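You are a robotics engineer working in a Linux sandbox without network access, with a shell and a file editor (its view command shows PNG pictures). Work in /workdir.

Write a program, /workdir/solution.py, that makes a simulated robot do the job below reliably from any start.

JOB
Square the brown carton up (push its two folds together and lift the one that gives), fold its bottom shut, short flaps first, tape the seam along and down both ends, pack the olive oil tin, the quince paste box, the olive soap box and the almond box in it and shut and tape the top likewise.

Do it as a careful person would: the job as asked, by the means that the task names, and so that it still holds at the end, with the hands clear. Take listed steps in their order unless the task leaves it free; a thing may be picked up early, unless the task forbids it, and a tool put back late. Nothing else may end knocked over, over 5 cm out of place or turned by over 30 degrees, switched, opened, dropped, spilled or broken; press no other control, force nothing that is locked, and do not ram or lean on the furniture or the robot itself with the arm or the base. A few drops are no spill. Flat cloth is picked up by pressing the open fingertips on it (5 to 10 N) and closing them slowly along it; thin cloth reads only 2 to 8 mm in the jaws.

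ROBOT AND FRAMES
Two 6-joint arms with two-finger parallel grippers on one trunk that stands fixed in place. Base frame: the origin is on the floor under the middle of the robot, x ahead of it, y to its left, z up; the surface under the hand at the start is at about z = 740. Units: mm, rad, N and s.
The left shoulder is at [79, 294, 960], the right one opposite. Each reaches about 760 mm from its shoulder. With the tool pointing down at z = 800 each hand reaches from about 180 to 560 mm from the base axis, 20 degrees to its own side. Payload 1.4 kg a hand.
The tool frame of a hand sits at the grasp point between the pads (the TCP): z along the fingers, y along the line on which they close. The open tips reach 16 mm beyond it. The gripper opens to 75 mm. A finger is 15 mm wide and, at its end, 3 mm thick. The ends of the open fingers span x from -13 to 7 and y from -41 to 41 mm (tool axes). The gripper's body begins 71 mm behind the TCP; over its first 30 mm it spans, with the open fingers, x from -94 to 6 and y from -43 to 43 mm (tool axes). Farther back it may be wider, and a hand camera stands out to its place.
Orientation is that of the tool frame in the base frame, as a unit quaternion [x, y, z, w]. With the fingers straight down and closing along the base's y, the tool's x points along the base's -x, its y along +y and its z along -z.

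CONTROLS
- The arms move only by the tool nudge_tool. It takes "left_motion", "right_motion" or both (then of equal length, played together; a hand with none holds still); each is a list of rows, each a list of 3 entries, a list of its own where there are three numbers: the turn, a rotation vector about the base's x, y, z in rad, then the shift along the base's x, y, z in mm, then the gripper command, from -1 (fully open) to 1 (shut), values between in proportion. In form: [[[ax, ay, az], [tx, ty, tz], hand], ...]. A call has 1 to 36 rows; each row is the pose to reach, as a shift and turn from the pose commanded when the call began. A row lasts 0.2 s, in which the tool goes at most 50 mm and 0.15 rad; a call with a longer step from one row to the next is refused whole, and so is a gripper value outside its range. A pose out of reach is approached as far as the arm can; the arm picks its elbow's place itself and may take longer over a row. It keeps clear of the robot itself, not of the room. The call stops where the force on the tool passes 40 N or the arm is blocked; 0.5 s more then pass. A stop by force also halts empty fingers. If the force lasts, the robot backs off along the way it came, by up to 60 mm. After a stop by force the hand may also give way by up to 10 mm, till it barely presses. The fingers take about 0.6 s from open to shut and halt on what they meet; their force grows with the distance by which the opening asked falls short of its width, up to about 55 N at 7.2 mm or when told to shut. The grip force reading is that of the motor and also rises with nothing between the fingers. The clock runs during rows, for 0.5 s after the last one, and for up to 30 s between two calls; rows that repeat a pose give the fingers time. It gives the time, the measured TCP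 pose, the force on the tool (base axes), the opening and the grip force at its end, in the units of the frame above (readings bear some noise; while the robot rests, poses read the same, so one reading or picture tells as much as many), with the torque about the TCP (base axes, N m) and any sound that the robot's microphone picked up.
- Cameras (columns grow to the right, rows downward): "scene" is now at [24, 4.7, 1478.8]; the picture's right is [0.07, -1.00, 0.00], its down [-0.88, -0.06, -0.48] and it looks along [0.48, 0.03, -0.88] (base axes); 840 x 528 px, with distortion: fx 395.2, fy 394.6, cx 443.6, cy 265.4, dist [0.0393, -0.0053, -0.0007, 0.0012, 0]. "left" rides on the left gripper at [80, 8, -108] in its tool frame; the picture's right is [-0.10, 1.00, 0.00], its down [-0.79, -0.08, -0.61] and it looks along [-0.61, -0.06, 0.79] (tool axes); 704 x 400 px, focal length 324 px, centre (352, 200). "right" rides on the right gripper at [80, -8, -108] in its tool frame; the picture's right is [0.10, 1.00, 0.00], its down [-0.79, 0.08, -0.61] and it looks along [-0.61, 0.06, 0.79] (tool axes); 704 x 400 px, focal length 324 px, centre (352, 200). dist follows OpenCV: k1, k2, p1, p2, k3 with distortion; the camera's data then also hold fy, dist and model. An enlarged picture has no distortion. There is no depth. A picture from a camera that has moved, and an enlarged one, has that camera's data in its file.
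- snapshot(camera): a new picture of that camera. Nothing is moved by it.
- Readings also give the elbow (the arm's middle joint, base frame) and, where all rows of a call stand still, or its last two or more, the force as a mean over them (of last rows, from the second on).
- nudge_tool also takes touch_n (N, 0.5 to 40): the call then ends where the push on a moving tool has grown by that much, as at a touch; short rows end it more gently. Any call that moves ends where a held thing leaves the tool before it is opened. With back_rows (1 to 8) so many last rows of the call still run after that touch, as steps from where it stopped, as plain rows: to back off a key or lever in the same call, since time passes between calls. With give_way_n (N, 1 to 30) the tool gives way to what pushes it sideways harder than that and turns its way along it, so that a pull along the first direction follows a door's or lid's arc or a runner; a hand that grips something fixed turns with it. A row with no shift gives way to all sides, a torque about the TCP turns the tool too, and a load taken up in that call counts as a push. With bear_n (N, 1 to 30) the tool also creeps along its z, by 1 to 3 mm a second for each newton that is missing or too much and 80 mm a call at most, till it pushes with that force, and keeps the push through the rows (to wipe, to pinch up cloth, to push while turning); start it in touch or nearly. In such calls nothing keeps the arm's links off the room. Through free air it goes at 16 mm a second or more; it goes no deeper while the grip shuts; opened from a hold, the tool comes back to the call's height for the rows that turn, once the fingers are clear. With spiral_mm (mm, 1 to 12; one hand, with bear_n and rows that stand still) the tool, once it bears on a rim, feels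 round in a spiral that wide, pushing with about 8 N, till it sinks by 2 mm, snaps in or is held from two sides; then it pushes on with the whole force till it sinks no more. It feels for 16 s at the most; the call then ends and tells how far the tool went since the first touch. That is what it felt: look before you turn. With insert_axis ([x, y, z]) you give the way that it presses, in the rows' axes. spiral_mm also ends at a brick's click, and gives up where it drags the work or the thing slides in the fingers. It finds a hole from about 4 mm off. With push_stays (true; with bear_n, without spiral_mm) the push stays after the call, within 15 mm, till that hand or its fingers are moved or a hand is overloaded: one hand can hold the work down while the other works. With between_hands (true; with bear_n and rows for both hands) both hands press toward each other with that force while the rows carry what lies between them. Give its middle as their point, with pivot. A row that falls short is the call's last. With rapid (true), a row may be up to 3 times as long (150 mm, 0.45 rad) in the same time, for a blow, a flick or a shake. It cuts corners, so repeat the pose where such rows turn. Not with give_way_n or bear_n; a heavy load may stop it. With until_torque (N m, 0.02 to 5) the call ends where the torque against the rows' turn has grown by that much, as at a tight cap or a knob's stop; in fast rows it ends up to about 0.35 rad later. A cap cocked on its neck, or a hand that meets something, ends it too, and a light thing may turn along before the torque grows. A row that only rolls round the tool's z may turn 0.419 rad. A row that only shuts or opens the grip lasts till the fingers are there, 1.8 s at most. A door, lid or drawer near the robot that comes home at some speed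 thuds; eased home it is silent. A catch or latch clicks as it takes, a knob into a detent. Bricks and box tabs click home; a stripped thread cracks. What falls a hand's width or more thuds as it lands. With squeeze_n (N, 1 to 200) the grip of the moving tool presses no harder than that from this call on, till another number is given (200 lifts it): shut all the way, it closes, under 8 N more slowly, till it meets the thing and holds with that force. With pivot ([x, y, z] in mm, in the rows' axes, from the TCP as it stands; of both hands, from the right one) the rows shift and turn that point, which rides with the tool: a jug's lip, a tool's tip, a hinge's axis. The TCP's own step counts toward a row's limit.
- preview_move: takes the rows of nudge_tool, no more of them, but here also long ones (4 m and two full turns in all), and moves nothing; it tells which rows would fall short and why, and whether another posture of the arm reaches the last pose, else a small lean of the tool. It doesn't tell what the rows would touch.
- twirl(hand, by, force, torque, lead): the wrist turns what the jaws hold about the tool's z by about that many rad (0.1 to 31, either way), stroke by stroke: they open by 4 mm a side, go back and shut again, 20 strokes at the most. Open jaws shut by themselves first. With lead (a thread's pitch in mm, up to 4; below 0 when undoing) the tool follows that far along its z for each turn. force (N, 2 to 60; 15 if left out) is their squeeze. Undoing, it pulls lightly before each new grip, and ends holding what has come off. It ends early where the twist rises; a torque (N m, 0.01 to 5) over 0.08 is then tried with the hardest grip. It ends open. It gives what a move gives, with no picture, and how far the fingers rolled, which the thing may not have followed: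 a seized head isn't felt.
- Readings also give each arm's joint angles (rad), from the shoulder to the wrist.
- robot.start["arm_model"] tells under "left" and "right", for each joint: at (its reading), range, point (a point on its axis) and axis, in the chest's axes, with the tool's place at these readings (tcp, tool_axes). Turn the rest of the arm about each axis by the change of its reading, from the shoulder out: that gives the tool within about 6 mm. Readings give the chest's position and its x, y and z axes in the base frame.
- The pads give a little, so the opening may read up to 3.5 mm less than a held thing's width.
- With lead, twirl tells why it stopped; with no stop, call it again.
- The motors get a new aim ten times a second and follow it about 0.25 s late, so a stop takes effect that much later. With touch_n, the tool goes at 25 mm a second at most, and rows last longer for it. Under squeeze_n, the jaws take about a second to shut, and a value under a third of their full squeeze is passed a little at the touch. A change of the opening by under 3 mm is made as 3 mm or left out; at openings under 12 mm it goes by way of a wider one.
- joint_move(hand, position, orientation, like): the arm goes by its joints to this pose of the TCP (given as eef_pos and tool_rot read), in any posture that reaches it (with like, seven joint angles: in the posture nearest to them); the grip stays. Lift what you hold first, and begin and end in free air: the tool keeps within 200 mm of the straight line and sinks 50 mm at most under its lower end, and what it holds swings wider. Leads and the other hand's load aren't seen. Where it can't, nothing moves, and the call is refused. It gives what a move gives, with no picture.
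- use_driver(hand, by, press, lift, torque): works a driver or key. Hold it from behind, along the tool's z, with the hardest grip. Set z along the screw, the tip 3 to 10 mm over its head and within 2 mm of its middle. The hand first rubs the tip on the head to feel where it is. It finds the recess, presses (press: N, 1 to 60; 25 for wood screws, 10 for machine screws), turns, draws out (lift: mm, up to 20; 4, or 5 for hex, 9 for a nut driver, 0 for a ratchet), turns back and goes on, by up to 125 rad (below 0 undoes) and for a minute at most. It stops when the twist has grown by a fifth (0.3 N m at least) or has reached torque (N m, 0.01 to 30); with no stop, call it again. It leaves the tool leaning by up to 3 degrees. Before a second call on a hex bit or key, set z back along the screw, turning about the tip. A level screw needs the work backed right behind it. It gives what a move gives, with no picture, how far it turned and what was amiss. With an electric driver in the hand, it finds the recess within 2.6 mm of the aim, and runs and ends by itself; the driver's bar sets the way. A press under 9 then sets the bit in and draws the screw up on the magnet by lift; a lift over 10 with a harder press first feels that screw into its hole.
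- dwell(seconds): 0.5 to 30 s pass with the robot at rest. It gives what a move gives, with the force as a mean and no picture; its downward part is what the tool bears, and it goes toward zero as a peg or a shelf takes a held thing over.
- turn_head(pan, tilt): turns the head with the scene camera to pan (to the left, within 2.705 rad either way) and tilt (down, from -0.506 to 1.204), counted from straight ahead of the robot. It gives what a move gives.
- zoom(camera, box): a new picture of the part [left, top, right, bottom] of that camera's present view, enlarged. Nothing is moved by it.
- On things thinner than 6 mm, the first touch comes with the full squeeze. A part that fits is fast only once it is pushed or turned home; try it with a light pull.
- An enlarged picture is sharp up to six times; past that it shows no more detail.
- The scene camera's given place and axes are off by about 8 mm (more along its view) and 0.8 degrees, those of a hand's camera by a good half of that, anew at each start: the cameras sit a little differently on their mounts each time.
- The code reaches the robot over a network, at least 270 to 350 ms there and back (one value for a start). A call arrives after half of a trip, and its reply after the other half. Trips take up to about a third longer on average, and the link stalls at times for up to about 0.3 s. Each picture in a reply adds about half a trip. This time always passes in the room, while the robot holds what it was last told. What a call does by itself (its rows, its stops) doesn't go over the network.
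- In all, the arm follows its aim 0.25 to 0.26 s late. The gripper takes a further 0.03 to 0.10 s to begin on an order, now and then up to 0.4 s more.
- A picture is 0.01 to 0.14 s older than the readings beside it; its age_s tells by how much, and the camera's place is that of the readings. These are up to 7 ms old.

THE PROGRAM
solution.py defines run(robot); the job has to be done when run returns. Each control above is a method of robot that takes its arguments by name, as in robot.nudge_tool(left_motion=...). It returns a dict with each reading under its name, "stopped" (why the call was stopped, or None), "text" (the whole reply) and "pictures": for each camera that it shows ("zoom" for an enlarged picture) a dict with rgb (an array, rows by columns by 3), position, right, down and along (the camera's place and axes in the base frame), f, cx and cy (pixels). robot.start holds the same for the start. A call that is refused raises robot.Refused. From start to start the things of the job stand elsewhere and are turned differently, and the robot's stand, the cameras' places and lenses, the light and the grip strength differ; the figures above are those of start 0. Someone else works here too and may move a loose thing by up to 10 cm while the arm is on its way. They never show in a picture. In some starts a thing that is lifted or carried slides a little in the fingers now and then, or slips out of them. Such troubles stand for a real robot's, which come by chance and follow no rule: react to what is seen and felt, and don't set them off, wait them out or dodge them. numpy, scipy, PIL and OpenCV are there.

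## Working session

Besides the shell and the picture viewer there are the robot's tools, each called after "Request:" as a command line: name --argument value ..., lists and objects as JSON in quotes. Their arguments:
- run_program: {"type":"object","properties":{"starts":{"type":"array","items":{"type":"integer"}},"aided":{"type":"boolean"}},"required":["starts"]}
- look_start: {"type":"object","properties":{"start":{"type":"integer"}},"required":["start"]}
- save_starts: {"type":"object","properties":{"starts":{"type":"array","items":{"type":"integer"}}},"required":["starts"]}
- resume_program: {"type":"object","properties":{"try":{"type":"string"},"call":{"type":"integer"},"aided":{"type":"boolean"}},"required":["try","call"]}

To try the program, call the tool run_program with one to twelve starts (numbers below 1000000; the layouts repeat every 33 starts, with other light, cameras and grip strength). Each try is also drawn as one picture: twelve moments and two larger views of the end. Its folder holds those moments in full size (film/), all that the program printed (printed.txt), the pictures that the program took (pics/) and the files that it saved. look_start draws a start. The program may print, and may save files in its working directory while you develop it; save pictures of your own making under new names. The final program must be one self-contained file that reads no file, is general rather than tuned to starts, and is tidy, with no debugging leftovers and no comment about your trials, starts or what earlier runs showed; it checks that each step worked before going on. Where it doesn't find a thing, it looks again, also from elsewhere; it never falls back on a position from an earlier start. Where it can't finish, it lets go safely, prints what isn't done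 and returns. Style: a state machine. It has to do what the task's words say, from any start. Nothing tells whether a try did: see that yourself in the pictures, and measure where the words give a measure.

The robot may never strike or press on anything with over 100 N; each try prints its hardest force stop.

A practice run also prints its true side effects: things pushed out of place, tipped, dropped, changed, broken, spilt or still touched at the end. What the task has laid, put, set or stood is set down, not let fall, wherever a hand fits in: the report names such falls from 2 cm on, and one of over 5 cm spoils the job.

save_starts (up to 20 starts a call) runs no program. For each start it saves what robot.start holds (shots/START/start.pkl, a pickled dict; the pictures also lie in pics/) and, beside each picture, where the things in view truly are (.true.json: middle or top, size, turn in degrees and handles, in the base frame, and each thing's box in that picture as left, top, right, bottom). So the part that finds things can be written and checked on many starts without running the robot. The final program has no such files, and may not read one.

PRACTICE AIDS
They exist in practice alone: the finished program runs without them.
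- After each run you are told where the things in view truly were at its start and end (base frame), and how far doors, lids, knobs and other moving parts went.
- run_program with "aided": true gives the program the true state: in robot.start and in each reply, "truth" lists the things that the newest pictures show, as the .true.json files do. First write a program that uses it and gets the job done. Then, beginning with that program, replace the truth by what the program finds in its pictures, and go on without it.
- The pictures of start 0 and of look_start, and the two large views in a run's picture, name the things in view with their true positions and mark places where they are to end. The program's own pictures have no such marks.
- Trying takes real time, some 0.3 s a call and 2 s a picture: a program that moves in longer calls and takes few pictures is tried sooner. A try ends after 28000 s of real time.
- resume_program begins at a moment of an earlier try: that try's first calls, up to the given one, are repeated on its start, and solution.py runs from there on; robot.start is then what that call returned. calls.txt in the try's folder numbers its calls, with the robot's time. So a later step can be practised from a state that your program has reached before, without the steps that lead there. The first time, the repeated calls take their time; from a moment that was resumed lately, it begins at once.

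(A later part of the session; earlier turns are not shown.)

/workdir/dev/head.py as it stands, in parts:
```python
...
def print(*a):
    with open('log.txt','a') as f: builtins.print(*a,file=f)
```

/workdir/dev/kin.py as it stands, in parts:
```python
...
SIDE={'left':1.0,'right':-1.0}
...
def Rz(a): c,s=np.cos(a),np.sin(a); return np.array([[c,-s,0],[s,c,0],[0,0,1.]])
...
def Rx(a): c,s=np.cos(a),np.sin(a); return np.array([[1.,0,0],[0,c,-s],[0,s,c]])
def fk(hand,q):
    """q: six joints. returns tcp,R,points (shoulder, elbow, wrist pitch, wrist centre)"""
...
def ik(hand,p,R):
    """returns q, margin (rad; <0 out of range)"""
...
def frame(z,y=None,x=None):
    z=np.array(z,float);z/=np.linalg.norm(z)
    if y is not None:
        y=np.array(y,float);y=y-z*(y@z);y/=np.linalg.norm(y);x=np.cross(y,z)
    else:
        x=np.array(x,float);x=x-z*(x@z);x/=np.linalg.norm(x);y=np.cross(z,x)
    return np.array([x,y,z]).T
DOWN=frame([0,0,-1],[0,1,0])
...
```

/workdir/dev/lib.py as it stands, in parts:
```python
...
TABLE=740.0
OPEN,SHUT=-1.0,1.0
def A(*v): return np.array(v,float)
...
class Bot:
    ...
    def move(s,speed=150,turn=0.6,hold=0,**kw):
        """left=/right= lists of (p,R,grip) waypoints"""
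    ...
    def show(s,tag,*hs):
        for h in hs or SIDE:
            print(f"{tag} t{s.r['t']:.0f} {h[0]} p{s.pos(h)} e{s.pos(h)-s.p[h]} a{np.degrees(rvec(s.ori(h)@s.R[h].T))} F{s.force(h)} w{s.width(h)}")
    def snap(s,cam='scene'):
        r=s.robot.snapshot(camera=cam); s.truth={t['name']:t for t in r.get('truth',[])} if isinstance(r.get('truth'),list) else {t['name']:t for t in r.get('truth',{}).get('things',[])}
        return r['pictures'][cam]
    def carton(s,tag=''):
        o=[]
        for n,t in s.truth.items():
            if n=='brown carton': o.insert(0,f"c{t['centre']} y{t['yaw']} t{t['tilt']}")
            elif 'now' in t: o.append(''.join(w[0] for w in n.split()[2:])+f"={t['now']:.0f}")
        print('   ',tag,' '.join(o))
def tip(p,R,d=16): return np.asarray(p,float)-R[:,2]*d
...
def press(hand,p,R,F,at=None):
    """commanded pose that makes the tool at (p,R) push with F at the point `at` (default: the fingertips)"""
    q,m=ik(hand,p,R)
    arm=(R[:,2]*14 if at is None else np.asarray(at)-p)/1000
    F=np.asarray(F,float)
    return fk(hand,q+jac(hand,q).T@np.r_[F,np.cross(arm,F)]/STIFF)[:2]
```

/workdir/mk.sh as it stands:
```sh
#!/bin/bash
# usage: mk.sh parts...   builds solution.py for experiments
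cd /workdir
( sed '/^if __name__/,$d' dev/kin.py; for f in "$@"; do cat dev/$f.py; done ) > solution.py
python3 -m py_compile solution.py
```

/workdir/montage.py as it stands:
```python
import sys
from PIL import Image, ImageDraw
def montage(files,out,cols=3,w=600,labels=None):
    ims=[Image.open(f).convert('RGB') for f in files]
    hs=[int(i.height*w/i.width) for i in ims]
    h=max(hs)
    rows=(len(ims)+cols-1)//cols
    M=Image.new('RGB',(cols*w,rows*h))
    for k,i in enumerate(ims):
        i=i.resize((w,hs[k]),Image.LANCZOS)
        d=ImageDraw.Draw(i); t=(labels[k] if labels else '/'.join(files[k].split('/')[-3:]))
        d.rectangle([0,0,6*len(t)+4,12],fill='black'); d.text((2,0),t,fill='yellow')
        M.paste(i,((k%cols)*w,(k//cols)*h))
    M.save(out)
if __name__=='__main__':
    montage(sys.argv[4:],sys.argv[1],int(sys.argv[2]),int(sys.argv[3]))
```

```bash
cd /workdir; cat > dev/x.py <<'E'
Z=A(0,0,1);X=A(1,0,0);Y=A(0,1,0)
def T(b,n): return b.truth['brown carton'+(' '+n if n else '')]
def clampR(hand,pitch,beta=1.0,Yw=np.eye(3)):
    n=A(0,-SIDE[hand],0); d=A(np.cos(pitch),0,-np.sin(pitch))
    return Yw@frame(n*np.sin(beta)+d*np.cos(beta),x=n)
def jpath(b,hand,p,R,g=None,n=8):
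    q0=ik(hand,b.p[hand],b.R[hand])[0]; q1,m=ik(hand,p,R)
    if m<0.02: print('!! jpath',hand,m)
    return [fk(hand,q0+(q1-q0)*t)[:2]+(g,) for t in np.linspace(0,1,n+1)[1:]]
def square(b,over=148):
    tl,tr,F=0.7,0.0,24
    b.snap(); c=A(*T(b,'')['centre']); a=np.radians(T(b,'')['yaw']); u=A(np.cos(a),np.sin(a),0)
    Yw=Rz(a+np.pi/2)
    RL=Yw@Rx(-tl)@DOWN; RR=Yw@Rx(tr)@DOWN
    pl=c-u*125; pr=c+u*275; pl[2]=pr[2]=770
    b.move(left=[(tip(pl,RL)+Z*50,RL,SHUT),(tip(pl,RL),)],right=[(tip(pr,RR)+Z*50,RR,SHUT),(tip(pr,RR),)],hold=1)
    for h in SIDE:
        b.move(**{h:(b.p[h]-[0,0,45],)},speed=20,touch_n=5); b.show('touch',h)
    L0,R0=b.p['left']+u*14,b.p['right']-u*14
    b.move(left=press('left',L0,RL,u*3+[0,0,-3]),right=press('right',R0,RR,-u*3+[0,0,-1]),speed=40,hold=1)
    b.move(left=press('left',L0,RL,u*F+[0,0,-3]),right=press('right',R0,RR,-u*F),speed=60,hold=1); b.show('push')
    b.move(right=press('right',R0+[0,0,35],RR,-u*F+[0,0,2]),speed=30,hold=1); b.show('lift')
    b.snap(); b.carton()
    c=A(*T(b,'')['centre']); H=c+u*110+[0,0,2]
    def at(deg,F,off=0):
        th=np.radians(deg); tilt=np.interp(deg,[15,50,90,150],[0,0.6,0.8,0.5]); R=Yw@Rx(tilt)@DOWN
        e=u*np.cos(th)+Z*np.sin(th); n=u*np.sin(th)-Z*np.cos(th)
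        p=H+e*np.interp(deg,[15,50,90],[150,135,125])+n*(np.interp(deg,[15,50],[8,5])+off)
        return press('right',tip(p,R),R,F)
    RL2=Yw@Rx(-0.95)@DOWN; Lt=L0+RL[:,2]*16
    b.move(left=press('left',L0,RL,u*8+[0,0,-3]),right=at(25,-u*8),speed=60)
    b.move(left=press('left',tip(Lt,RL2),RL2,u*2+[0,0,-1]),right=[at(d,-u*2) for d in np.linspace(25,112,9)[1:]],speed=80); b.snap(); b.carton('112')
    b.move(right=at(115,-Z*3),left=(b.p['left']-u*10+Z*10,))
    b.move(left=(b.p['left']-u*150+Z*110,));b.snap(); b.carton('115')
    b.move(right=[at(d,-Z*3) for d in np.linspace(115,over,5)[1:]],speed=50,hold=2); b.snap(); b.carton('over'); b.show('over','right')
    b.move(right=[at(d,Z*0) for d in np.linspace(over,85,7)[1:]]+[at(85,Z*0,50)],speed=80,hold=2); b.snap(); b.carton('free')
def turn(b,c,yaw,z1,F=6):
    """c: middle of the walls; lifts and turns near side up; z1: height of middle afterwards"""
    Yw=Rz(yaw); p0,p1=np.radians(25),np.radians(115)
    def pose(h,pitch,cc,gap,F):
        R=clampR(h,pitch,1.0,Yw); n=Yw@A(0,-SIDE[h],0)
        return press(h,tip(cc-n*(113+gap),R,17),R,n*F)+(OPEN,)
    b.move(**{h:jpath(b,h,*pose(h,p0,c+Z*60,50,0)) for h in SIDE})
    b.move(**{h:pose(h,p0,c,15,0) for h in SIDE},hold=1); b.show('beside'); b.snap(); b.carton()
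    b.move(**{h:pose(h,p0,c,0,F) for h in SIDE},speed=40,hold=1); b.show('clamp'); b.snap(); b.carton()
    up=A(c[0],c[1],TABLE+165)
    b.move(**{h:[pose(h,p0,up,0,F)]+[pose(h,p,up,0,F) for p in np.linspace(p0,p1,7)[1:4]] for h in SIDE},speed=80,turn=0.4); b.snap(); b.carton('mid')
    b.move(**{h:[pose(h,p,up,0,F) for p in np.linspace(p0,p1,7)[4:]] for h in SIDE},speed=80,turn=0.4,hold=1); b.show('turned'); b.snap(); b.carton('turned')
    dn=A(c[0],c[1],z1)
    b.move(**{h:pose(h,p1,dn,0,F) for h in SIDE},speed=40,hold=1); b.show('down'); b.snap(); b.carton('down')
    b.move(**{h:[pose(h,p1,dn,0,0),pose(h,p1,dn,40,0)] for h in SIDE},speed=60,hold=1); b.snap(); b.carton('free')
E
cat > dev/e1.py <<'E'
def run(robot):
    b=Bot(robot); b.snap()
    t=b.truth['olive oil tin']; c=A(*t['centre']); R=Rz(np.radians(t['yaw'])-np.pi)@DOWN
    b.move(left=[(c+Z*100,R,OPEN),(c+Z*10,)],hold=1); b.show('tin','left')
    b.move(left=(None,None,SHUT),hold=4,squeeze_n=20); b.show('tin','left')
    b.move(left=[(c+Z*25,),(c+[0,250,25],),(c+[0,250,8],)],hold=1)
    b.move(left=(None,None,OPEN),hold=3,squeeze_n=200); b.move(left=(b.p['left']+Z*100,))
    square(b)
    c=A(*T(b,'')['centre']); c[2]=TABLE+77
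    turn(b,c,np.radians(T(b,'')['yaw']+90),TABLE+126)
E
./mk.sh head lib x e1
```

```text
(no output)
```

Request:
run_program --starts '[14]' --aided true

```text
start 14: the program ran to its end; ended at 75 s after 37 calls; force stops 0; side effects: produce carton right is still touched; produce carton back top is still touched; picture: runs/014_start14/film.png
truly, at the start (base frame, mm): brown carton middle [400.0, -75.0, 742.0], turned -90.0 degrees; olive oil tin middle [264.0, 101.0, 759.0], turned 86.0 degrees; brown carton inside top [355.0, -75.0, 818.0], turned -90.0 degrees; quince paste box middle [455.0, 331.0, 756.0], turned -35.0 degrees; olive soap box middle [545.0, 126.0, 755.0], turned 119.0 degrees; almond box middle [352.0, 225.0, 759.0], turned -99.0 degrees; brown carton front bottom flap middle [311.0, -75.0, 742.0], turned to 0.0 degrees (shut 90.0, open 0.0); brown carton left bottom flap middle [315.0, -40.0, 748.0], turned to 0.0 degrees (shut 90.0, open 0.0); brown carton left wall middle [400.0, -40.0, 748.0], turned to 2.0 degrees (shut 90.0, open 0.0); brown carton back bottom flap middle [311.0, -225.0, 751.0], turned to 0.0 degrees (shut 90.0, open 0.0); brown carton back wall middle [400.0, -225.0, 751.0], turned to 178.0 degrees (shut 90.0, open 0.0); brown carton left top flap middle [485.0, -40.0, 748.0], turned to 0.0 degrees (shut 90.0, open 0.0); brown carton front top flap middle [489.0, -75.0, 742.0], turned to 0.0 degrees (shut 90.0, open 0.0); brown carton back top flap middle [489.0, -225.0, 751.0], turned to 0.0 degrees (shut 90.0, open 0.0); green tape gun middle [424.0, -486.0, 769.0], turned 10.0 degrees
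truly, at the end (base frame, mm): brown carton middle [335.0, 173.0, 799.0], turned -88.0 degrees; olive oil tin middle [250.0, 368.0, 759.0], turned 82.0 degrees; brown carton inside top [322.0, 182.0, 886.0], turned -88.0 degrees; quince paste box middle [456.0, 344.0, 756.0], turned -34.0 degrees; olive soap box middle [545.0, 126.0, 755.0], turned 118.0 degrees; almond box middle [326.0, 362.0, 759.0], turned -137.0 degrees; brown carton right wall middle [351.0, -4.0, 844.0], turned to 20.9 degrees (shut 90.0, open 0.0); brown carton right top flap middle [430.0, -4.0, 812.0], turned to -0.1 degrees (shut 90.0, open 0.0); brown carton back wall middle [361.0, 40.0, 867.0], turned to 159.1 degrees (shut 90.0, open 0.0); brown carton back top flap middle [443.0, 39.0, 833.0], turned to 1.3 degrees (shut 90.0, open 0.0); brown carton left wall middle [345.0, 217.0, 823.0], turned to 20.9 degrees (shut 90.0, open 0.0); brown carton right bottom flap middle [272.0, -3.0, 875.0], turned to -0.0 degrees (shut 90.0, open 0.0); brown carton left bottom flap middle [266.0, 218.0, 854.0], turned to 0.1 degrees (shut 90.0, open 0.0); brown carton back bottom flap middle [278.0, 41.0, 900.0], turned to 0.0 degrees (shut 90.0, open 0.0); brown carton left top flap middle [424.0, 216.0, 791.0], turned to 0.2 degrees (shut 90.0, open 0.0); brown carton front bottom flap middle [252.0, 174.0, 832.0], turned to 0.1 degrees (shut 90.0, open 0.0)
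truly, parts that move: brown carton front bottom flap turns from 90 (shut) to 0 (open) degrees: 0 at the start, 0 to 0.1 on the way, 0.1 at the end; brown carton left bottom flap turns from 90 (shut) to 0 (open) degrees: 0 at the start, 0 to 0.1 on the way, 0.1 at the end; brown carton left wall turns from 90 (shut) to 0 (open) degrees: 2 at the start, 2 to 36.5 on the way, 20.9 at the end; brown carton back bottom flap turns from 90 (shut) to 0 (open) degrees: 0 at the start, 0 to 0 on the way, 0 at the end; brown carton back wall turns from 90 (shut) to 0 (open) degrees: 178 at the start, 143.5 to 178 on the way, 159.1 at the end; brown carton left top flap turns from 90 (shut) to 0 (open) degrees: 0 at the start, 0 to 0.9 on the way, 0.2 at the end; brown carton front top flap turns from 90 (shut) to 0 (open) degrees: 0 at the start, 0 to 1 on the way, 1 at the end; brown carton back top flap turns from 90 (shut) to 0 (open) degrees: 0 at the start, 0 to 1.5 on the way, 1.3 at the end
```

```bash
cd /workdir; cat > pm <<'E'
#!/bin/bash
# pm n cols width [pattern]: montage of last n pictures of last run
d=$(ls -d /workdir/runs/* | tail -1); python3 /workdir/montage.py /workdir/m.png ${2:-3} ${3:-520} $(ls $d/pics/*.png | grep -v 000_ | grep "${4:-png}" | tail -${1:-9})
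E
chmod +x pm; ./lg; ./pm 9
```

```text
/workdir/runs/014_start14
tin t5 l p[264.8  98.9 772.8] e[ 0.8 -2.1  3.8] a[-0.6 -0.4  0.5] F[0.6 1.1 1.8] w75.0
tin t8 l p[263.2 100.  771.7] e[-0.8 -1.   2.7] a[-0.5 -0.1  0.2] F[-0.   0.5  1.2] w55.3
  >> ['stopped in row 11 (left hand): the force on the tool changed']
touch t24 l p[400.5  63.1 756.9] e[0. 0. 0.] a[0. 0. 0.] F[-1.   0.3  0.5] w0.0
  >> ['stopped in row 12 (right hand): the force on the tool change']
touch t28 r p[ 405.7 -350.4  755.8] e[0. 0. 0.] a[0. 0. 0.] F[-0.2 -0.2  1.1] w0.0
push t32 l p[396.4  45.4 759.4] e[  5.2  68.2 -43.3] a[15.3  3.4  7.4] F[-3.4 24.   3.5] w0.0
push t32 r p[ 404.6 -324.3  758.6] e[ 16.2 -97.7 -12. ] a[-21.9  -4.1   0.8] F[ -1.2 -22.2  -0.5] w0.0
lift t35 l p[395.1  43.9 759.3] e[  3.9  66.7 -43.4] a[15.3  3.3  7.2] F[-3.  22.3  2.3] w0.0
lift t35 r p[ 402.2 -320.4  795.2] e[ 12.2 -93.7 -14.3] a[-21.   -3.8   0.5] F[ -0.8 -20.5   1.9] w0.0
     c[396.0, -71.0, 742.0] y-90.0 t0 lw=17 bw=163 ltf=0 lbf=0 rbf=-0 btf=0 bbf=0 ftf=0 fbf=0
    112 c[395.0, -50.0, 811.0] y-91.0 t38 lw=35 rw=35 bw=145 ltf=0 lbf=0 rtf=1 rbf=-0 btf=0 bbf=0 ftf=0
    115 c[382.0, 79.0, 757.0] y-86.0 t8 lw=31 rbf=-0 bw=149 ltf=0 bbf=0 btf=0 lbf=0 ftf=0 fbf=0
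    over c[377.0, 144.0, 742.0] y-86.0 t0 lw=31 ltf=0 rbf=-0 bw=149 lbf=0 bbf=0 btf=0 ftf=0 fbf=0
over t48 r p[392.  -95.5 819.4] e[-1.2 -4.5  0.4] a[-0.3  0.  -0.1] F[-2.4 -1.9 -0. ] w0.0
    free c[377.0, 145.0, 742.0] y-86.0 t0 lw=19 ltf=0 lbf=0 ftf=0 fbf=0 bw=161 btf=0 bbf=0 rbf=-0
beside t60 l p[369.8 302.  845.5] e[11.  15.6 24.6] a[ 0.1 -7.9  0.4] F[-3.5  3.4 15.1] w74.0
beside t60 r p[380.2  -5.3 826.5] e[ 1.6 -7.8  5.6] a[ 0.1 -1.1 -0.7] F[-1.3 -7.7  5.9] w74.3
     c[360.0, 180.0, 742.0] y-92.0 t0 bw=146 btf=0 lw=34 ltf=1 rbf=-0 lbf=0 bbf=0 ftf=0 fbf=0
clamp t62 l p[372.4 277.  839.5] e[20.2 16.2 16.2] a[  5.1 -12.4  -0.3] F[1.8 3.3 8.7] w74.3
clamp t62 r p[372.3  18.9 827.3] e[ 5.7 -9.7 -0.4] a[-0.9 -1.1 -2.5] F[-1.3 -4.3  0.9] w74.6
     c[339.0, 190.0, 744.0] y-87.0 t1 bw=144 lw=36 ltf=1 btf=2 rbf=-0 ftf=0 bbf=0 lbf=0 fbf=0
!! reach right -0.03 [374.5  29.2 923.2]
  >> ['right hand out of reach, approached as far as the arm can: r']
    mid c[316.0, 212.0, 817.0] y-86.0 t28 rw=21 bw=159 btf=1 lw=21 lbf=0 rbf=-0 ltf=0 bbf=0 fbf=0 ftf=1
!! reach left 0.0 [372.2 262.5 918.5]
!! reach right -0.16 [384.4  29.8 921.3]
  >> ['right hand out of reach, approached as far as the arm can: r']
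turned t69 l p[361.8 261.5 920.6] e[-10.4  -1.    2.1] a[  1.9 -38.2   0.8] F[-1.8 -0.8  0.3] w75.0
turned t69 r p[375.1  26.7 916.6] e[-9.3 -3.1 -4.7] a[  3.3 -45.4   0.6] F[-0.3  0.6 -1.1] w74.6
    turned c[317.0, 213.0, 821.0] y-86.0 t30 rw=21 bw=159 lw=21 btf=1 lbf=0 rbf=-0 ltf=0 bbf=0 fbf=0 ftf=1
!! reach right -0.16 [384.9  30.  882.7]
down t71 l p[365.1 261.8 882.2] e[-6.8 -0.6  2.8] a[  2.  -38.2   0.9] F[-1.4 -0.1  0. ] w75.0
down t71 r p[377.5  27.8 883.5] e[-7.4 -2.2  0.8] a[  3.3 -45.2   0.6] F[-0.9 -0.2  0.2] w74.6
    down c[322.0, 219.0, 804.0] y-86.0 t24 lw=21 bw=159 btf=1 ltf=0 lbf=0 ftf=1 rbf=-0 fbf=0 bbf=0
!! reach right -0.16 [392.5 -21.6 874.3]
    free c[335.0, 173.0, 799.0] y-88.0 t23 bw=159 btf=1 lw=21 rbf=-0 lbf=0 bbf=0 ltf=0 fbf=0 ftf=1
```

View /workdir/m.png

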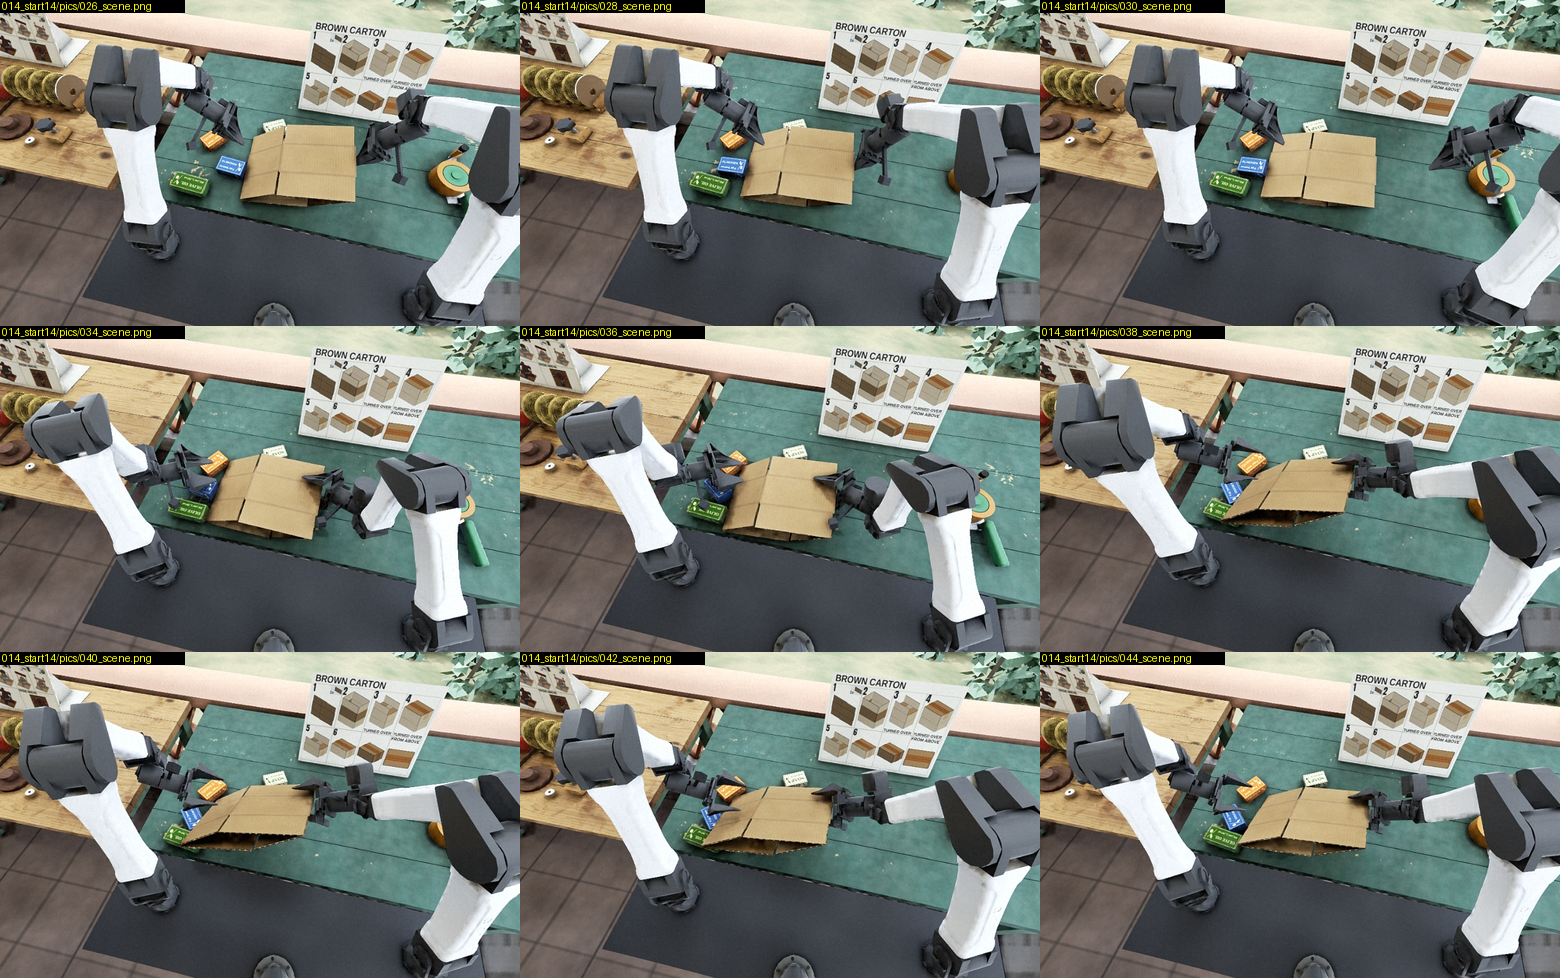

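```bash
cd /workdir; ls; ls dev runs; cat mk.sh; cat dev/kin.py; cat dev/head.py
```

```text
__pycache__
dev
lg
m.png
mk.sh
montage.py
pics
pm
runs
shots
solution.py
start0
dev:
camerr.py
e1.py
head.py
kin.py
lib.py
reach1.py
vis.py
x.py

runs:
004_start15
005_start15
006_start15
007_start14
008_start14
009_start14
010_start14
011_start14
012_start14
013_start14
014_start14
#!/bin/bash
# usage: mk.sh parts...   builds solution.py for experiments
cd /workdir
( sed '/^if __name__/,$d' dev/kin.py; for f in "$@"; do cat dev/$f.py; done ) > solution.py
python3 -m py_compile solution.py
import numpy as np
from scipy.spatial.transform import Rotation as Ro
SIDE={'left':1.0,'right':-1.0}
LO=np.array([-2.583,-1.536,0.035,-1.536,0.035,-2.059]); HI=np.array([3.019,2.059,3.054,1.536,3.107,2.059])
L1=264.0; L2=np.hypot(245,60); BEND=np.arctan2(60,245); L3=74.0
def Rz(a): c,s=np.cos(a),np.sin(a); return np.array([[c,-s,0],[s,c,0],[0,0,1.]])
def Ry(a): c,s=np.cos(a),np.sin(a); return np.array([[c,0,s],[0,1.,0],[-s,0,c]])
def Rx(a): c,s=np.cos(a),np.sin(a); return np.array([[1.,0,0],[0,c,-s],[0,s,c]])
def fk(hand,q):
    """q: six joints. returns tcp,R,points (shoulder, elbow, wrist pitch, wrist centre)"""
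    sg=-SIDE[hand]
    A=Rz(sg*q[0]); S=np.array([60,300*SIDE[hand],960.])+A@[20,0,0]
    E=S+A@Ry(q[1])@[0,0,L1]
    W4=E+A@Ry(q[1]+q[2]-BEND)@[0,0,L2]
    B=A@Ry(q[1]+q[2]+q[3])
    W=W4+B@[0,0,L3]
    R=B@Rx(sg*(q[4]-np.pi/2))@Rz(sg*q[5])
    return W+R@[44,0,166.3],R,[S,E,W4,W]
def ik(hand,p,R):
    """returns q, margin (rad; <0 out of range)"""
    sg=-SIDE[hand]
    W=np.asarray(p,float)-R@[44,0,166.3]
    d=W-[60,300*SIDE[hand],960.]
    psi=np.arctan2(d[1],d[0])
    M=Rz(-psi)@R
    z=M[:,2]
    phi=np.arctan2(z[0],z[2])
    if phi<-1.0: phi+=2*np.pi
    yaw=-np.arcsin(np.clip(z[1],-1,1))
    N=Rx(-yaw)@Ry(-phi)@M
    roll=np.arctan2(N[1,0],N[0,0])
    r=np.hypot(d[0],d[1])-20-L3*np.sin(phi); h=d[2]-L3*np.cos(phi)
    D=np.hypot(r,h)
    c=(D*D-L1*L1-L2*L2)/(2*L1*L2)
    if c>1: return None,-(D-L1-L2)/100-0.01
    g=np.arccos(max(c,-1))
    q2=np.arctan2(r,h)-np.arctan2(L2*np.sin(g),L1+L2*np.cos(g))
    q3=g+BEND
    q=np.array([sg*psi,q2,q3,phi-q2-q3,sg*yaw+np.pi/2,sg*roll])
    return q,min(np.min(q-LO),np.min(HI-q),g)
def frame(z,y=None,x=None):
    z=np.array(z,float);z/=np.linalg.norm(z)
    if y is not None:
        y=np.array(y,float);y=y-z*(y@z);y/=np.linalg.norm(y);x=np.cross(y,z)
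    else:
        x=np.array(x,float);x=x-z*(x@z);x/=np.linalg.norm(x);y=np.cross(z,x)
    return np.array([x,y,z]).T
DOWN=frame([0,0,-1],[0,1,0])
if __name__=='__main__':
    import pickle
    np.set_printoptions(suppress=True,precision=3,linewidth=150)
    for i in [0,1,15]:
        s=pickle.load(open(f'shots/{i}/start.pkl','rb'))
        for h in ['left','right']:
            m=s['arm_model'][h]
            q=np.delete(m['at'],2)
            p,R,_=fk(h,q)
            print(p-np.array(m['tcp'])-[0,0,960],np.abs(R.T-m['tool_axes']).max(),ik(h,p,R)[0]-q)
            # random check against product of exponentials
            q=LO+(HI-LO)*np.random.rand(6)
            Rr=np.eye(3);t=np.zeros(3)
            for pp,a,q0,qi in zip(m['point'],m['axis'],m['at'],np.insert(q,2,0)):
                Ri=Ro.from_rotvec(np.array(a)*(qi-q0)).as_matrix(); t=Rr@(pp-Ri@pp)+t;Rr=Rr@Ri
            p,R,_=fk(h,q)
            print('  ',p-(Rr@m['tcp']+t)-[0,0,960],np.abs(R-Rr@np.array(m['tool_axes']).T).max())
    print(ik('right',[150,-100,1050],DOWN))
import json, os, time
def proj(p,X):
    d=np.array(X,float)-np.array(p['position'])
    z=d@np.array(p['along'])
    return p['cx']+p['f']*(d@np.array(p['right']))/z, p['cy']+p['f']*(d@np.array(p['down']))/z
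def zoomat(robot,cam,p,X,w):
    u,v=proj(p,X)
    H,W=p['rgb'].shape[:2]
    h=w*H/W
    u=min(max(u,w/2),W-w/2); v=min(max(v,h/2),H-h/2)
    return robot.zoom(camera=cam,box=[int(u-w/2),int(v-h/2),int(u+w/2),int(v+h/2)])
def quat(R): return [float(v) for v in Ro.from_matrix(R).as_quat()]
def jm(robot,hand,p,R):
    print('jm',hand,p,ik(hand,p,R))
    return robot.joint_move(hand=hand,position=[float(v) for v in p],orientation=quat(R))
def camrot(hand):
    s=SIDE[hand]
    a=np.array([-0.61,-0.06*s,0.79]);a/=np.linalg.norm(a)
    r=np.array([-0.10*s,1.0,0.0]);r-=a*(r@a);r/=np.linalg.norm(r)
    return np.array([r,np.cross(a,r),a]).T, np.array([80,8*s,-108.])
def viewpose(hand,eye,target,zmin=830):
    """tool pose with the camera at eye looking at target (target in upper part of the picture)"""
    C,t=camrot(hand)
    eye=np.array(eye,float);a=np.array(target,float)-eye;a/=np.linalg.norm(a)
    best=None
    for roll in np.arange(0,6.28,0.1):
      for off in [0.15,0.3]:
        F=frame(a,x=[0.3,0.2,0.9])@Rz(roll)@Rx(-off)
        R=F@C.T;p=eye-R@t
        q,m=ik(hand,p,R)
        if q is None: continue
        pts=[p+R@v for v in ([0,41,16],[0,-41,16],[-94,43,-71],[-94,-43,-71],[100,0,-110],[-80,0,-200])]
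        if min(v[2] for v in pts)<zmin: continue
        if best is None or m>best[0]: best=(m,p,R)
    return best
import builtins
def print(*a):
    with open('log.txt','a') as f: builtins.print(*a,file=f)
```

```bash
cd /workdir; cat dev/lib.py; cat dev/x.py; cat dev/e1.py; cat dev/vis.py; cat lg pm
```

```text
np.set_printoptions(suppress=True,precision=1,linewidth=170)
TABLE=740.0
OPEN,SHUT=-1.0,1.0
def A(*v): return np.array(v,float)
def unit(v): v=np.asarray(v,float); return v/np.linalg.norm(v)
def rot(axis,a): return Ro.from_rotvec(unit(axis)*a).as_matrix()
def rvec(R): return Ro.from_matrix(R).as_rotvec()
def opening(mm): return float(np.clip(1-2*mm/75.0,-1,1))
class Bot:
    def __init__(s,robot):
        s.robot=robot; s.r=robot.start; s.p={}; s.R={}; s.g={}
        for h in SIDE:
            s.sync(h); s.g[h]=opening(s.r[h+'_grip_width'])
            if s.r[h+'_grip_force']>5: s.g[h]=SHUT
    def pos(s,h): return A(*s.r[h+'_eef_pos'])
    def ori(s,h): return Ro.from_quat(s.r[h+'_tool_rot']).as_matrix()
    def force(s,h): return A(*s.r.get(h+'_mean force',s.r[h+'_contact_force']))
    def width(s,h): return s.r[h+'_grip_width']
    def joints(s,h): return np.delete(s.r[h+'_joint angles'],2)
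    def sync(s,h): s.p[h]=s.pos(h); s.R[h]=s.ori(h)
    def jump(s,h,p,R):
        s.r=s.robot.joint_move(hand=h,position=[float(v) for v in p],orientation=quat(R))
        s.p[h]=A(*p); s.R[h]=R
        if s.r['stopped']: s.sync(h); print('jump stopped',s.r['stopped'])
    def move(s,speed=150,turn=0.6,hold=0,**kw):
        """left=/right= lists of (p,R,grip) waypoints"""
        paths={h:kw.pop(h) for h in SIDE if h in kw}
        paths={h:([w] if isinstance(w,tuple) else w) for h,w in paths.items()}
        cur={h:(s.p[h],s.R[h],s.g[h]) for h in paths}; rows={h:[] for h in paths}
        for k in range(max(len(w) for w in paths.values())):
            nxt={};n=1
            for h,w in paths.items():
                t=tuple(w[min(k,len(w)-1)])+(None,None)
                nxt[h]=tuple(cur[h][i] if t[i] is None else t[i] for i in range(3))
                n=max(n,np.linalg.norm(nxt[h][0]-cur[h][0])/min(speed*0.2,49),np.linalg.norm(rvec(nxt[h][1]@cur[h][1].T))/min(turn*0.2,0.147))
            n=int(np.ceil(n-1e-6))
            for h in paths:
                v=rvec(nxt[h][1]@cur[h][1].T)
                for i in range(1,n+1):
                    rows[h].append((cur[h][0]+(nxt[h][0]-cur[h][0])*i/n,Ro.from_rotvec(v*i/n).as_matrix()@cur[h][1],nxt[h][2]))
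            cur=nxt
        for h in rows: rows[h]+=[rows[h][-1]]*hold
        for h in rows:
            m=min(ik(h,w[0],w[1])[1] for w in rows[h])
            if m<0.02: print('!! reach',h,round(m,2),rows[h][-1][0])
        n=len(next(iter(rows.values())))
        for i in range(0,n,36):
            args={h+'_motion':[[rvec(R@s.R[h].T).tolist(),(p-s.p[h]).tolist(),float(g)] for p,R,g in w[i:i+36]] for h,w in rows.items()}
            s.r=s.robot.nudge_tool(**args,**kw)
            for h,w in rows.items(): s.p[h],s.R[h],s.g[h]=w[i:i+36][-1]
            extra=[l for l in s.r['text'].split('\n') if not l.startswith(('stops so','t:','left_','right_','chest','head pan','left joints','right joints'))]
            if extra: print('  >>',[e[:60] for e in extra])
            if s.r['stopped']:
                for h in rows: s.sync(h)
                return s.r['stopped']
    def show(s,tag,*hs):
        for h in hs or SIDE:
            print(f"{tag} t{s.r['t']:.0f} {h[0]} p{s.pos(h)} e{s.pos(h)-s.p[h]} a{np.degrees(rvec(s.ori(h)@s.R[h].T))} F{s.force(h)} w{s.width(h)}")
    def snap(s,cam='scene'):
        r=s.robot.snapshot(camera=cam); s.truth={t['name']:t for t in r.get('truth',[])} if isinstance(r.get('truth'),list) else {t['name']:t for t in r.get('truth',{}).get('things',[])}
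        return r['pictures'][cam]
    def carton(s,tag=''):
        o=[]
        for n,t in s.truth.items():
            if n=='brown carton': o.insert(0,f"c{t['centre']} y{t['yaw']} t{t['tilt']}")
            elif 'now' in t: o.append(''.join(w[0] for w in n.split()[2:])+f"={t['now']:.0f}")
        print('   ',tag,' '.join(o))
def tip(p,R,d=16): return np.asarray(p,float)-R[:,2]*d
def jac(hand,q):
    p,R,_=fk(hand,q); J=np.zeros((6,6))
    for i in range(6):
        d=np.zeros(6); d[i]=1e-5
        p2,R2,_=fk(hand,q+d); J[:3,i]=(p2-p)/1e-2; J[3:,i]=rvec(R2@R.T)/1e-5
    return J
def lagrec(b):
    with open('lag.jsonl','a') as f:
        for h in SIDE:
            q=ik(h,b.p[h],b.R[h])[0]
            if q is not None: f.write(json.dumps([h,q.tolist(),b.joints(h).tolist(),b.force(h).tolist(),b.r[h+'_torque']])+'\n')
STIFF=np.array([80,80,80,10,10,10.])
def press(hand,p,R,F,at=None):
    """commanded pose that makes the tool at (p,R) push with F at the point `at` (default: the fingertips)"""
    q,m=ik(hand,p,R)
    arm=(R[:,2]*14 if at is None else np.asarray(at)-p)/1000
    F=np.asarray(F,float)
    return fk(hand,q+jac(hand,q).T@np.r_[F,np.cross(arm,F)]/STIFF)[:2]
Z=A(0,0,1);X=A(1,0,0);Y=A(0,1,0)
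def T(b,n): return b.truth['brown carton'+(' '+n if n else '')]
def clampR(hand,pitch,beta=1.0,Yw=np.eye(3)):
    n=A(0,-SIDE[hand],0); d=A(np.cos(pitch),0,-np.sin(pitch))
    return Yw@frame(n*np.sin(beta)+d*np.cos(beta),x=n)
def jpath(b,hand,p,R,g=None,n=8):
    q0=ik(hand,b.p[hand],b.R[hand])[0]; q1,m=ik(hand,p,R)
    if m<0.02: print('!! jpath',hand,m)
    return [fk(hand,q0+(q1-q0)*t)[:2]+(g,) for t in np.linspace(0,1,n+1)[1:]]
def square(b,over=148):
    tl,tr,F=0.7,0.0,24
    b.snap(); c=A(*T(b,'')['centre']); a=np.radians(T(b,'')['yaw']); u=A(np.cos(a),np.sin(a),0)
    Yw=Rz(a+np.pi/2)
    RL=Yw@Rx(-tl)@DOWN; RR=Yw@Rx(tr)@DOWN
    pl=c-u*125; pr=c+u*275; pl[2]=pr[2]=770
    b.move(left=[(tip(pl,RL)+Z*50,RL,SHUT),(tip(pl,RL),)],right=[(tip(pr,RR)+Z*50,RR,SHUT),(tip(pr,RR),)],hold=1)
    for h in SIDE:
        b.move(**{h:(b.p[h]-[0,0,45],)},speed=20,touch_n=5); b.show('touch',h)
    L0,R0=b.p['left']+u*14,b.p['right']-u*14
    b.move(left=press('left',L0,RL,u*3+[0,0,-3]),right=press('right',R0,RR,-u*3+[0,0,-1]),speed=40,hold=1)
    b.move(left=press('left',L0,RL,u*F+[0,0,-3]),right=press('right',R0,RR,-u*F),speed=60,hold=1); b.show('push')
    b.move(right=press('right',R0+[0,0,35],RR,-u*F+[0,0,2]),speed=30,hold=1); b.show('lift')
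    b.snap(); b.carton()
    c=A(*T(b,'')['centre']); H=c+u*110+[0,0,2]
    def at(deg,F,off=0):
        th=np.radians(deg); tilt=np.interp(deg,[15,50,90,150],[0,0.6,0.8,0.5]); R=Yw@Rx(tilt)@DOWN
        e=u*np.cos(th)+Z*np.sin(th); n=u*np.sin(th)-Z*np.cos(th)
        p=H+e*np.interp(deg,[15,50,90],[150,135,125])+n*(np.interp(deg,[15,50],[8,5])+off)
        return press('right',tip(p,R),R,F)
    RL2=Yw@Rx(-0.95)@DOWN; Lt=L0+RL[:,2]*16
    b.move(left=press('left',L0,RL,u*8+[0,0,-3]),right=at(25,-u*8),speed=60)
    b.move(left=press('left',tip(Lt,RL2),RL2,u*2+[0,0,-1]),right=[at(d,-u*2) for d in np.linspace(25,112,9)[1:]],speed=80); b.snap(); b.carton('112')
    b.move(right=at(115,-Z*3),left=(b.p['left']-u*10+Z*10,))
    b.move(left=(b.p['left']-u*150+Z*110,));b.snap(); b.carton('115')
    b.move(right=[at(d,-Z*3) for d in np.linspace(115,over,5)[1:]],speed=50,hold=2); b.snap(); b.carton('over'); b.show('over','right')
    b.move(right=[at(d,Z*0) for d in np.linspace(over,85,7)[1:]]+[at(85,Z*0,50)],speed=80,hold=2); b.snap(); b.carton('free')
def turn(b,c,yaw,z1,F=6):
    """c: middle of the walls; lifts and turns near side up; z1: height of middle afterwards"""
    Yw=Rz(yaw); p0,p1=np.radians(25),np.radians(115)
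    def pose(h,pitch,cc,gap,F):
        R=clampR(h,pitch,1.0,Yw); n=Yw@A(0,-SIDE[h],0)
        return press(h,tip(cc-n*(113+gap),R,17),R,n*F)+(OPEN,)
    b.move(**{h:jpath(b,h,*pose(h,p0,c+Z*60,50,0)) for h in SIDE})
    b.move(**{h:pose(h,p0,c,15,0) for h in SIDE},hold=1); b.show('beside'); b.snap(); b.carton()
    b.move(**{h:pose(h,p0,c,0,F) for h in SIDE},speed=40,hold=1); b.show('clamp'); b.snap(); b.carton()
    up=A(c[0],c[1],TABLE+165)
    b.move(**{h:[pose(h,p0,up,0,F)]+[pose(h,p,up,0,F) for p in np.linspace(p0,p1,7)[1:4]] for h in SIDE},speed=80,turn=0.4); b.snap(); b.carton('mid')
    b.move(**{h:[pose(h,p,up,0,F) for p in np.linspace(p0,p1,7)[4:]] for h in SIDE},speed=80,turn=0.4,hold=1); b.show('turned'); b.snap(); b.carton('turned')
    dn=A(c[0],c[1],z1)
    b.move(**{h:pose(h,p1,dn,0,F) for h in SIDE},speed=40,hold=1); b.show('down'); b.snap(); b.carton('down')
    b.move(**{h:[pose(h,p1,dn,0,0),pose(h,p1,dn,40,0)] for h in SIDE},speed=60,hold=1); b.snap(); b.carton('free')
def run(robot):
    b=Bot(robot); b.snap()
    t=b.truth['olive oil tin']; c=A(*t['centre']); R=Rz(np.radians(t['yaw'])-np.pi)@DOWN
    b.move(left=[(c+Z*100,R,OPEN),(c+Z*10,)],hold=1); b.show('tin','left')
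    b.move(left=(None,None,SHUT),hold=4,squeeze_n=20); b.show('tin','left')
    b.move(left=[(c+Z*25,),(c+[0,250,25],),(c+[0,250,8],)],hold=1)
    b.move(left=(None,None,OPEN),hold=3,squeeze_n=200); b.move(left=(b.p['left']+Z*100,))
    square(b)
    c=A(*T(b,'')['centre']); c[2]=TABLE+77
    turn(b,c,np.radians(T(b,'')['yaw']+90),TABLE+126)
import numpy as np, cv2, json, pickle
from PIL import Image
def load(path):
    p=json.load(open(path.replace('.png','.json'))); p['rgb']=np.array(Image.open(path).convert('RGB')); return p
def project(p,X):
    d=np.asarray(X,float)-np.array(p['position'])
    z=d@np.array(p['along']); x=d@np.array(p['right'])/z; y=d@np.array(p['down'])/z
    if p.get('dist'):
        k1,k2,p1,p2,k3=p['dist']; r=x*x+y*y; s=1+k1*r+k2*r*r+k3*r**3
        x,y=x*s+2*p1*x*y+p2*(r+2*x*x), y*s+p1*(r+2*y*y)+2*p2*x*y
        x=np.where(r>4,1e3,x)
    x=np.where(z>0,x,1e3)
    return np.stack([p['cx']+p['f']*x,p['cy']+p.get('fy',p['f'])*y],-1)
def ray(p,uv):
    uv=np.asarray(uv,float).reshape(-1,1,2)
    K=np.array([[p['f'],0,p['cx']],[0,p.get('fy',p['f']),p['cy']],[0,0,1]])
    n=cv2.undistortPoints(uv,K,np.array(p.get('dist') or [0,0,0,0,0],float)).reshape(-1,2)
    return n[:,:1]*p['right']+n[:,1:]*p['down']+np.array(p['along'])
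def onplane(p,uv,z):
    d=ray(p,uv); o=np.array(p['position']); return o+d*((z-o[2])/d[:,2:])
def topview(p,z=740,x0=100,x1=950,y0=-800,y1=550,res=2.0):
    xs=np.arange(x1,x0,-res); ys=np.arange(y1,y0,-res)
    X=np.stack(list(np.meshgrid(xs,ys,indexing='ij'))+[np.full((len(xs),len(ys)),z)],-1)
    uv=project(p,X).astype(np.float32)
    return cv2.remap(p['rgb'],uv[...,0],uv[...,1],cv2.INTER_LINEAR)
#!/bin/bash
d=$(ls -d /workdir/runs/* | tail -1); echo $d; cat $d/log.txt | cut -c1-220 | tail -${1:-60}
#!/bin/bash
# pm n cols width [pattern]: montage of last n pictures of last run
d=$(ls -d /workdir/runs/* | tail -1); python3 /workdir/montage.py /workdir/m.png ${2:-3} ${3:-520} $(ls $d/pics/*.png | grep -v 000_ | grep "${4:-png}" | tail -${1:-9})
```

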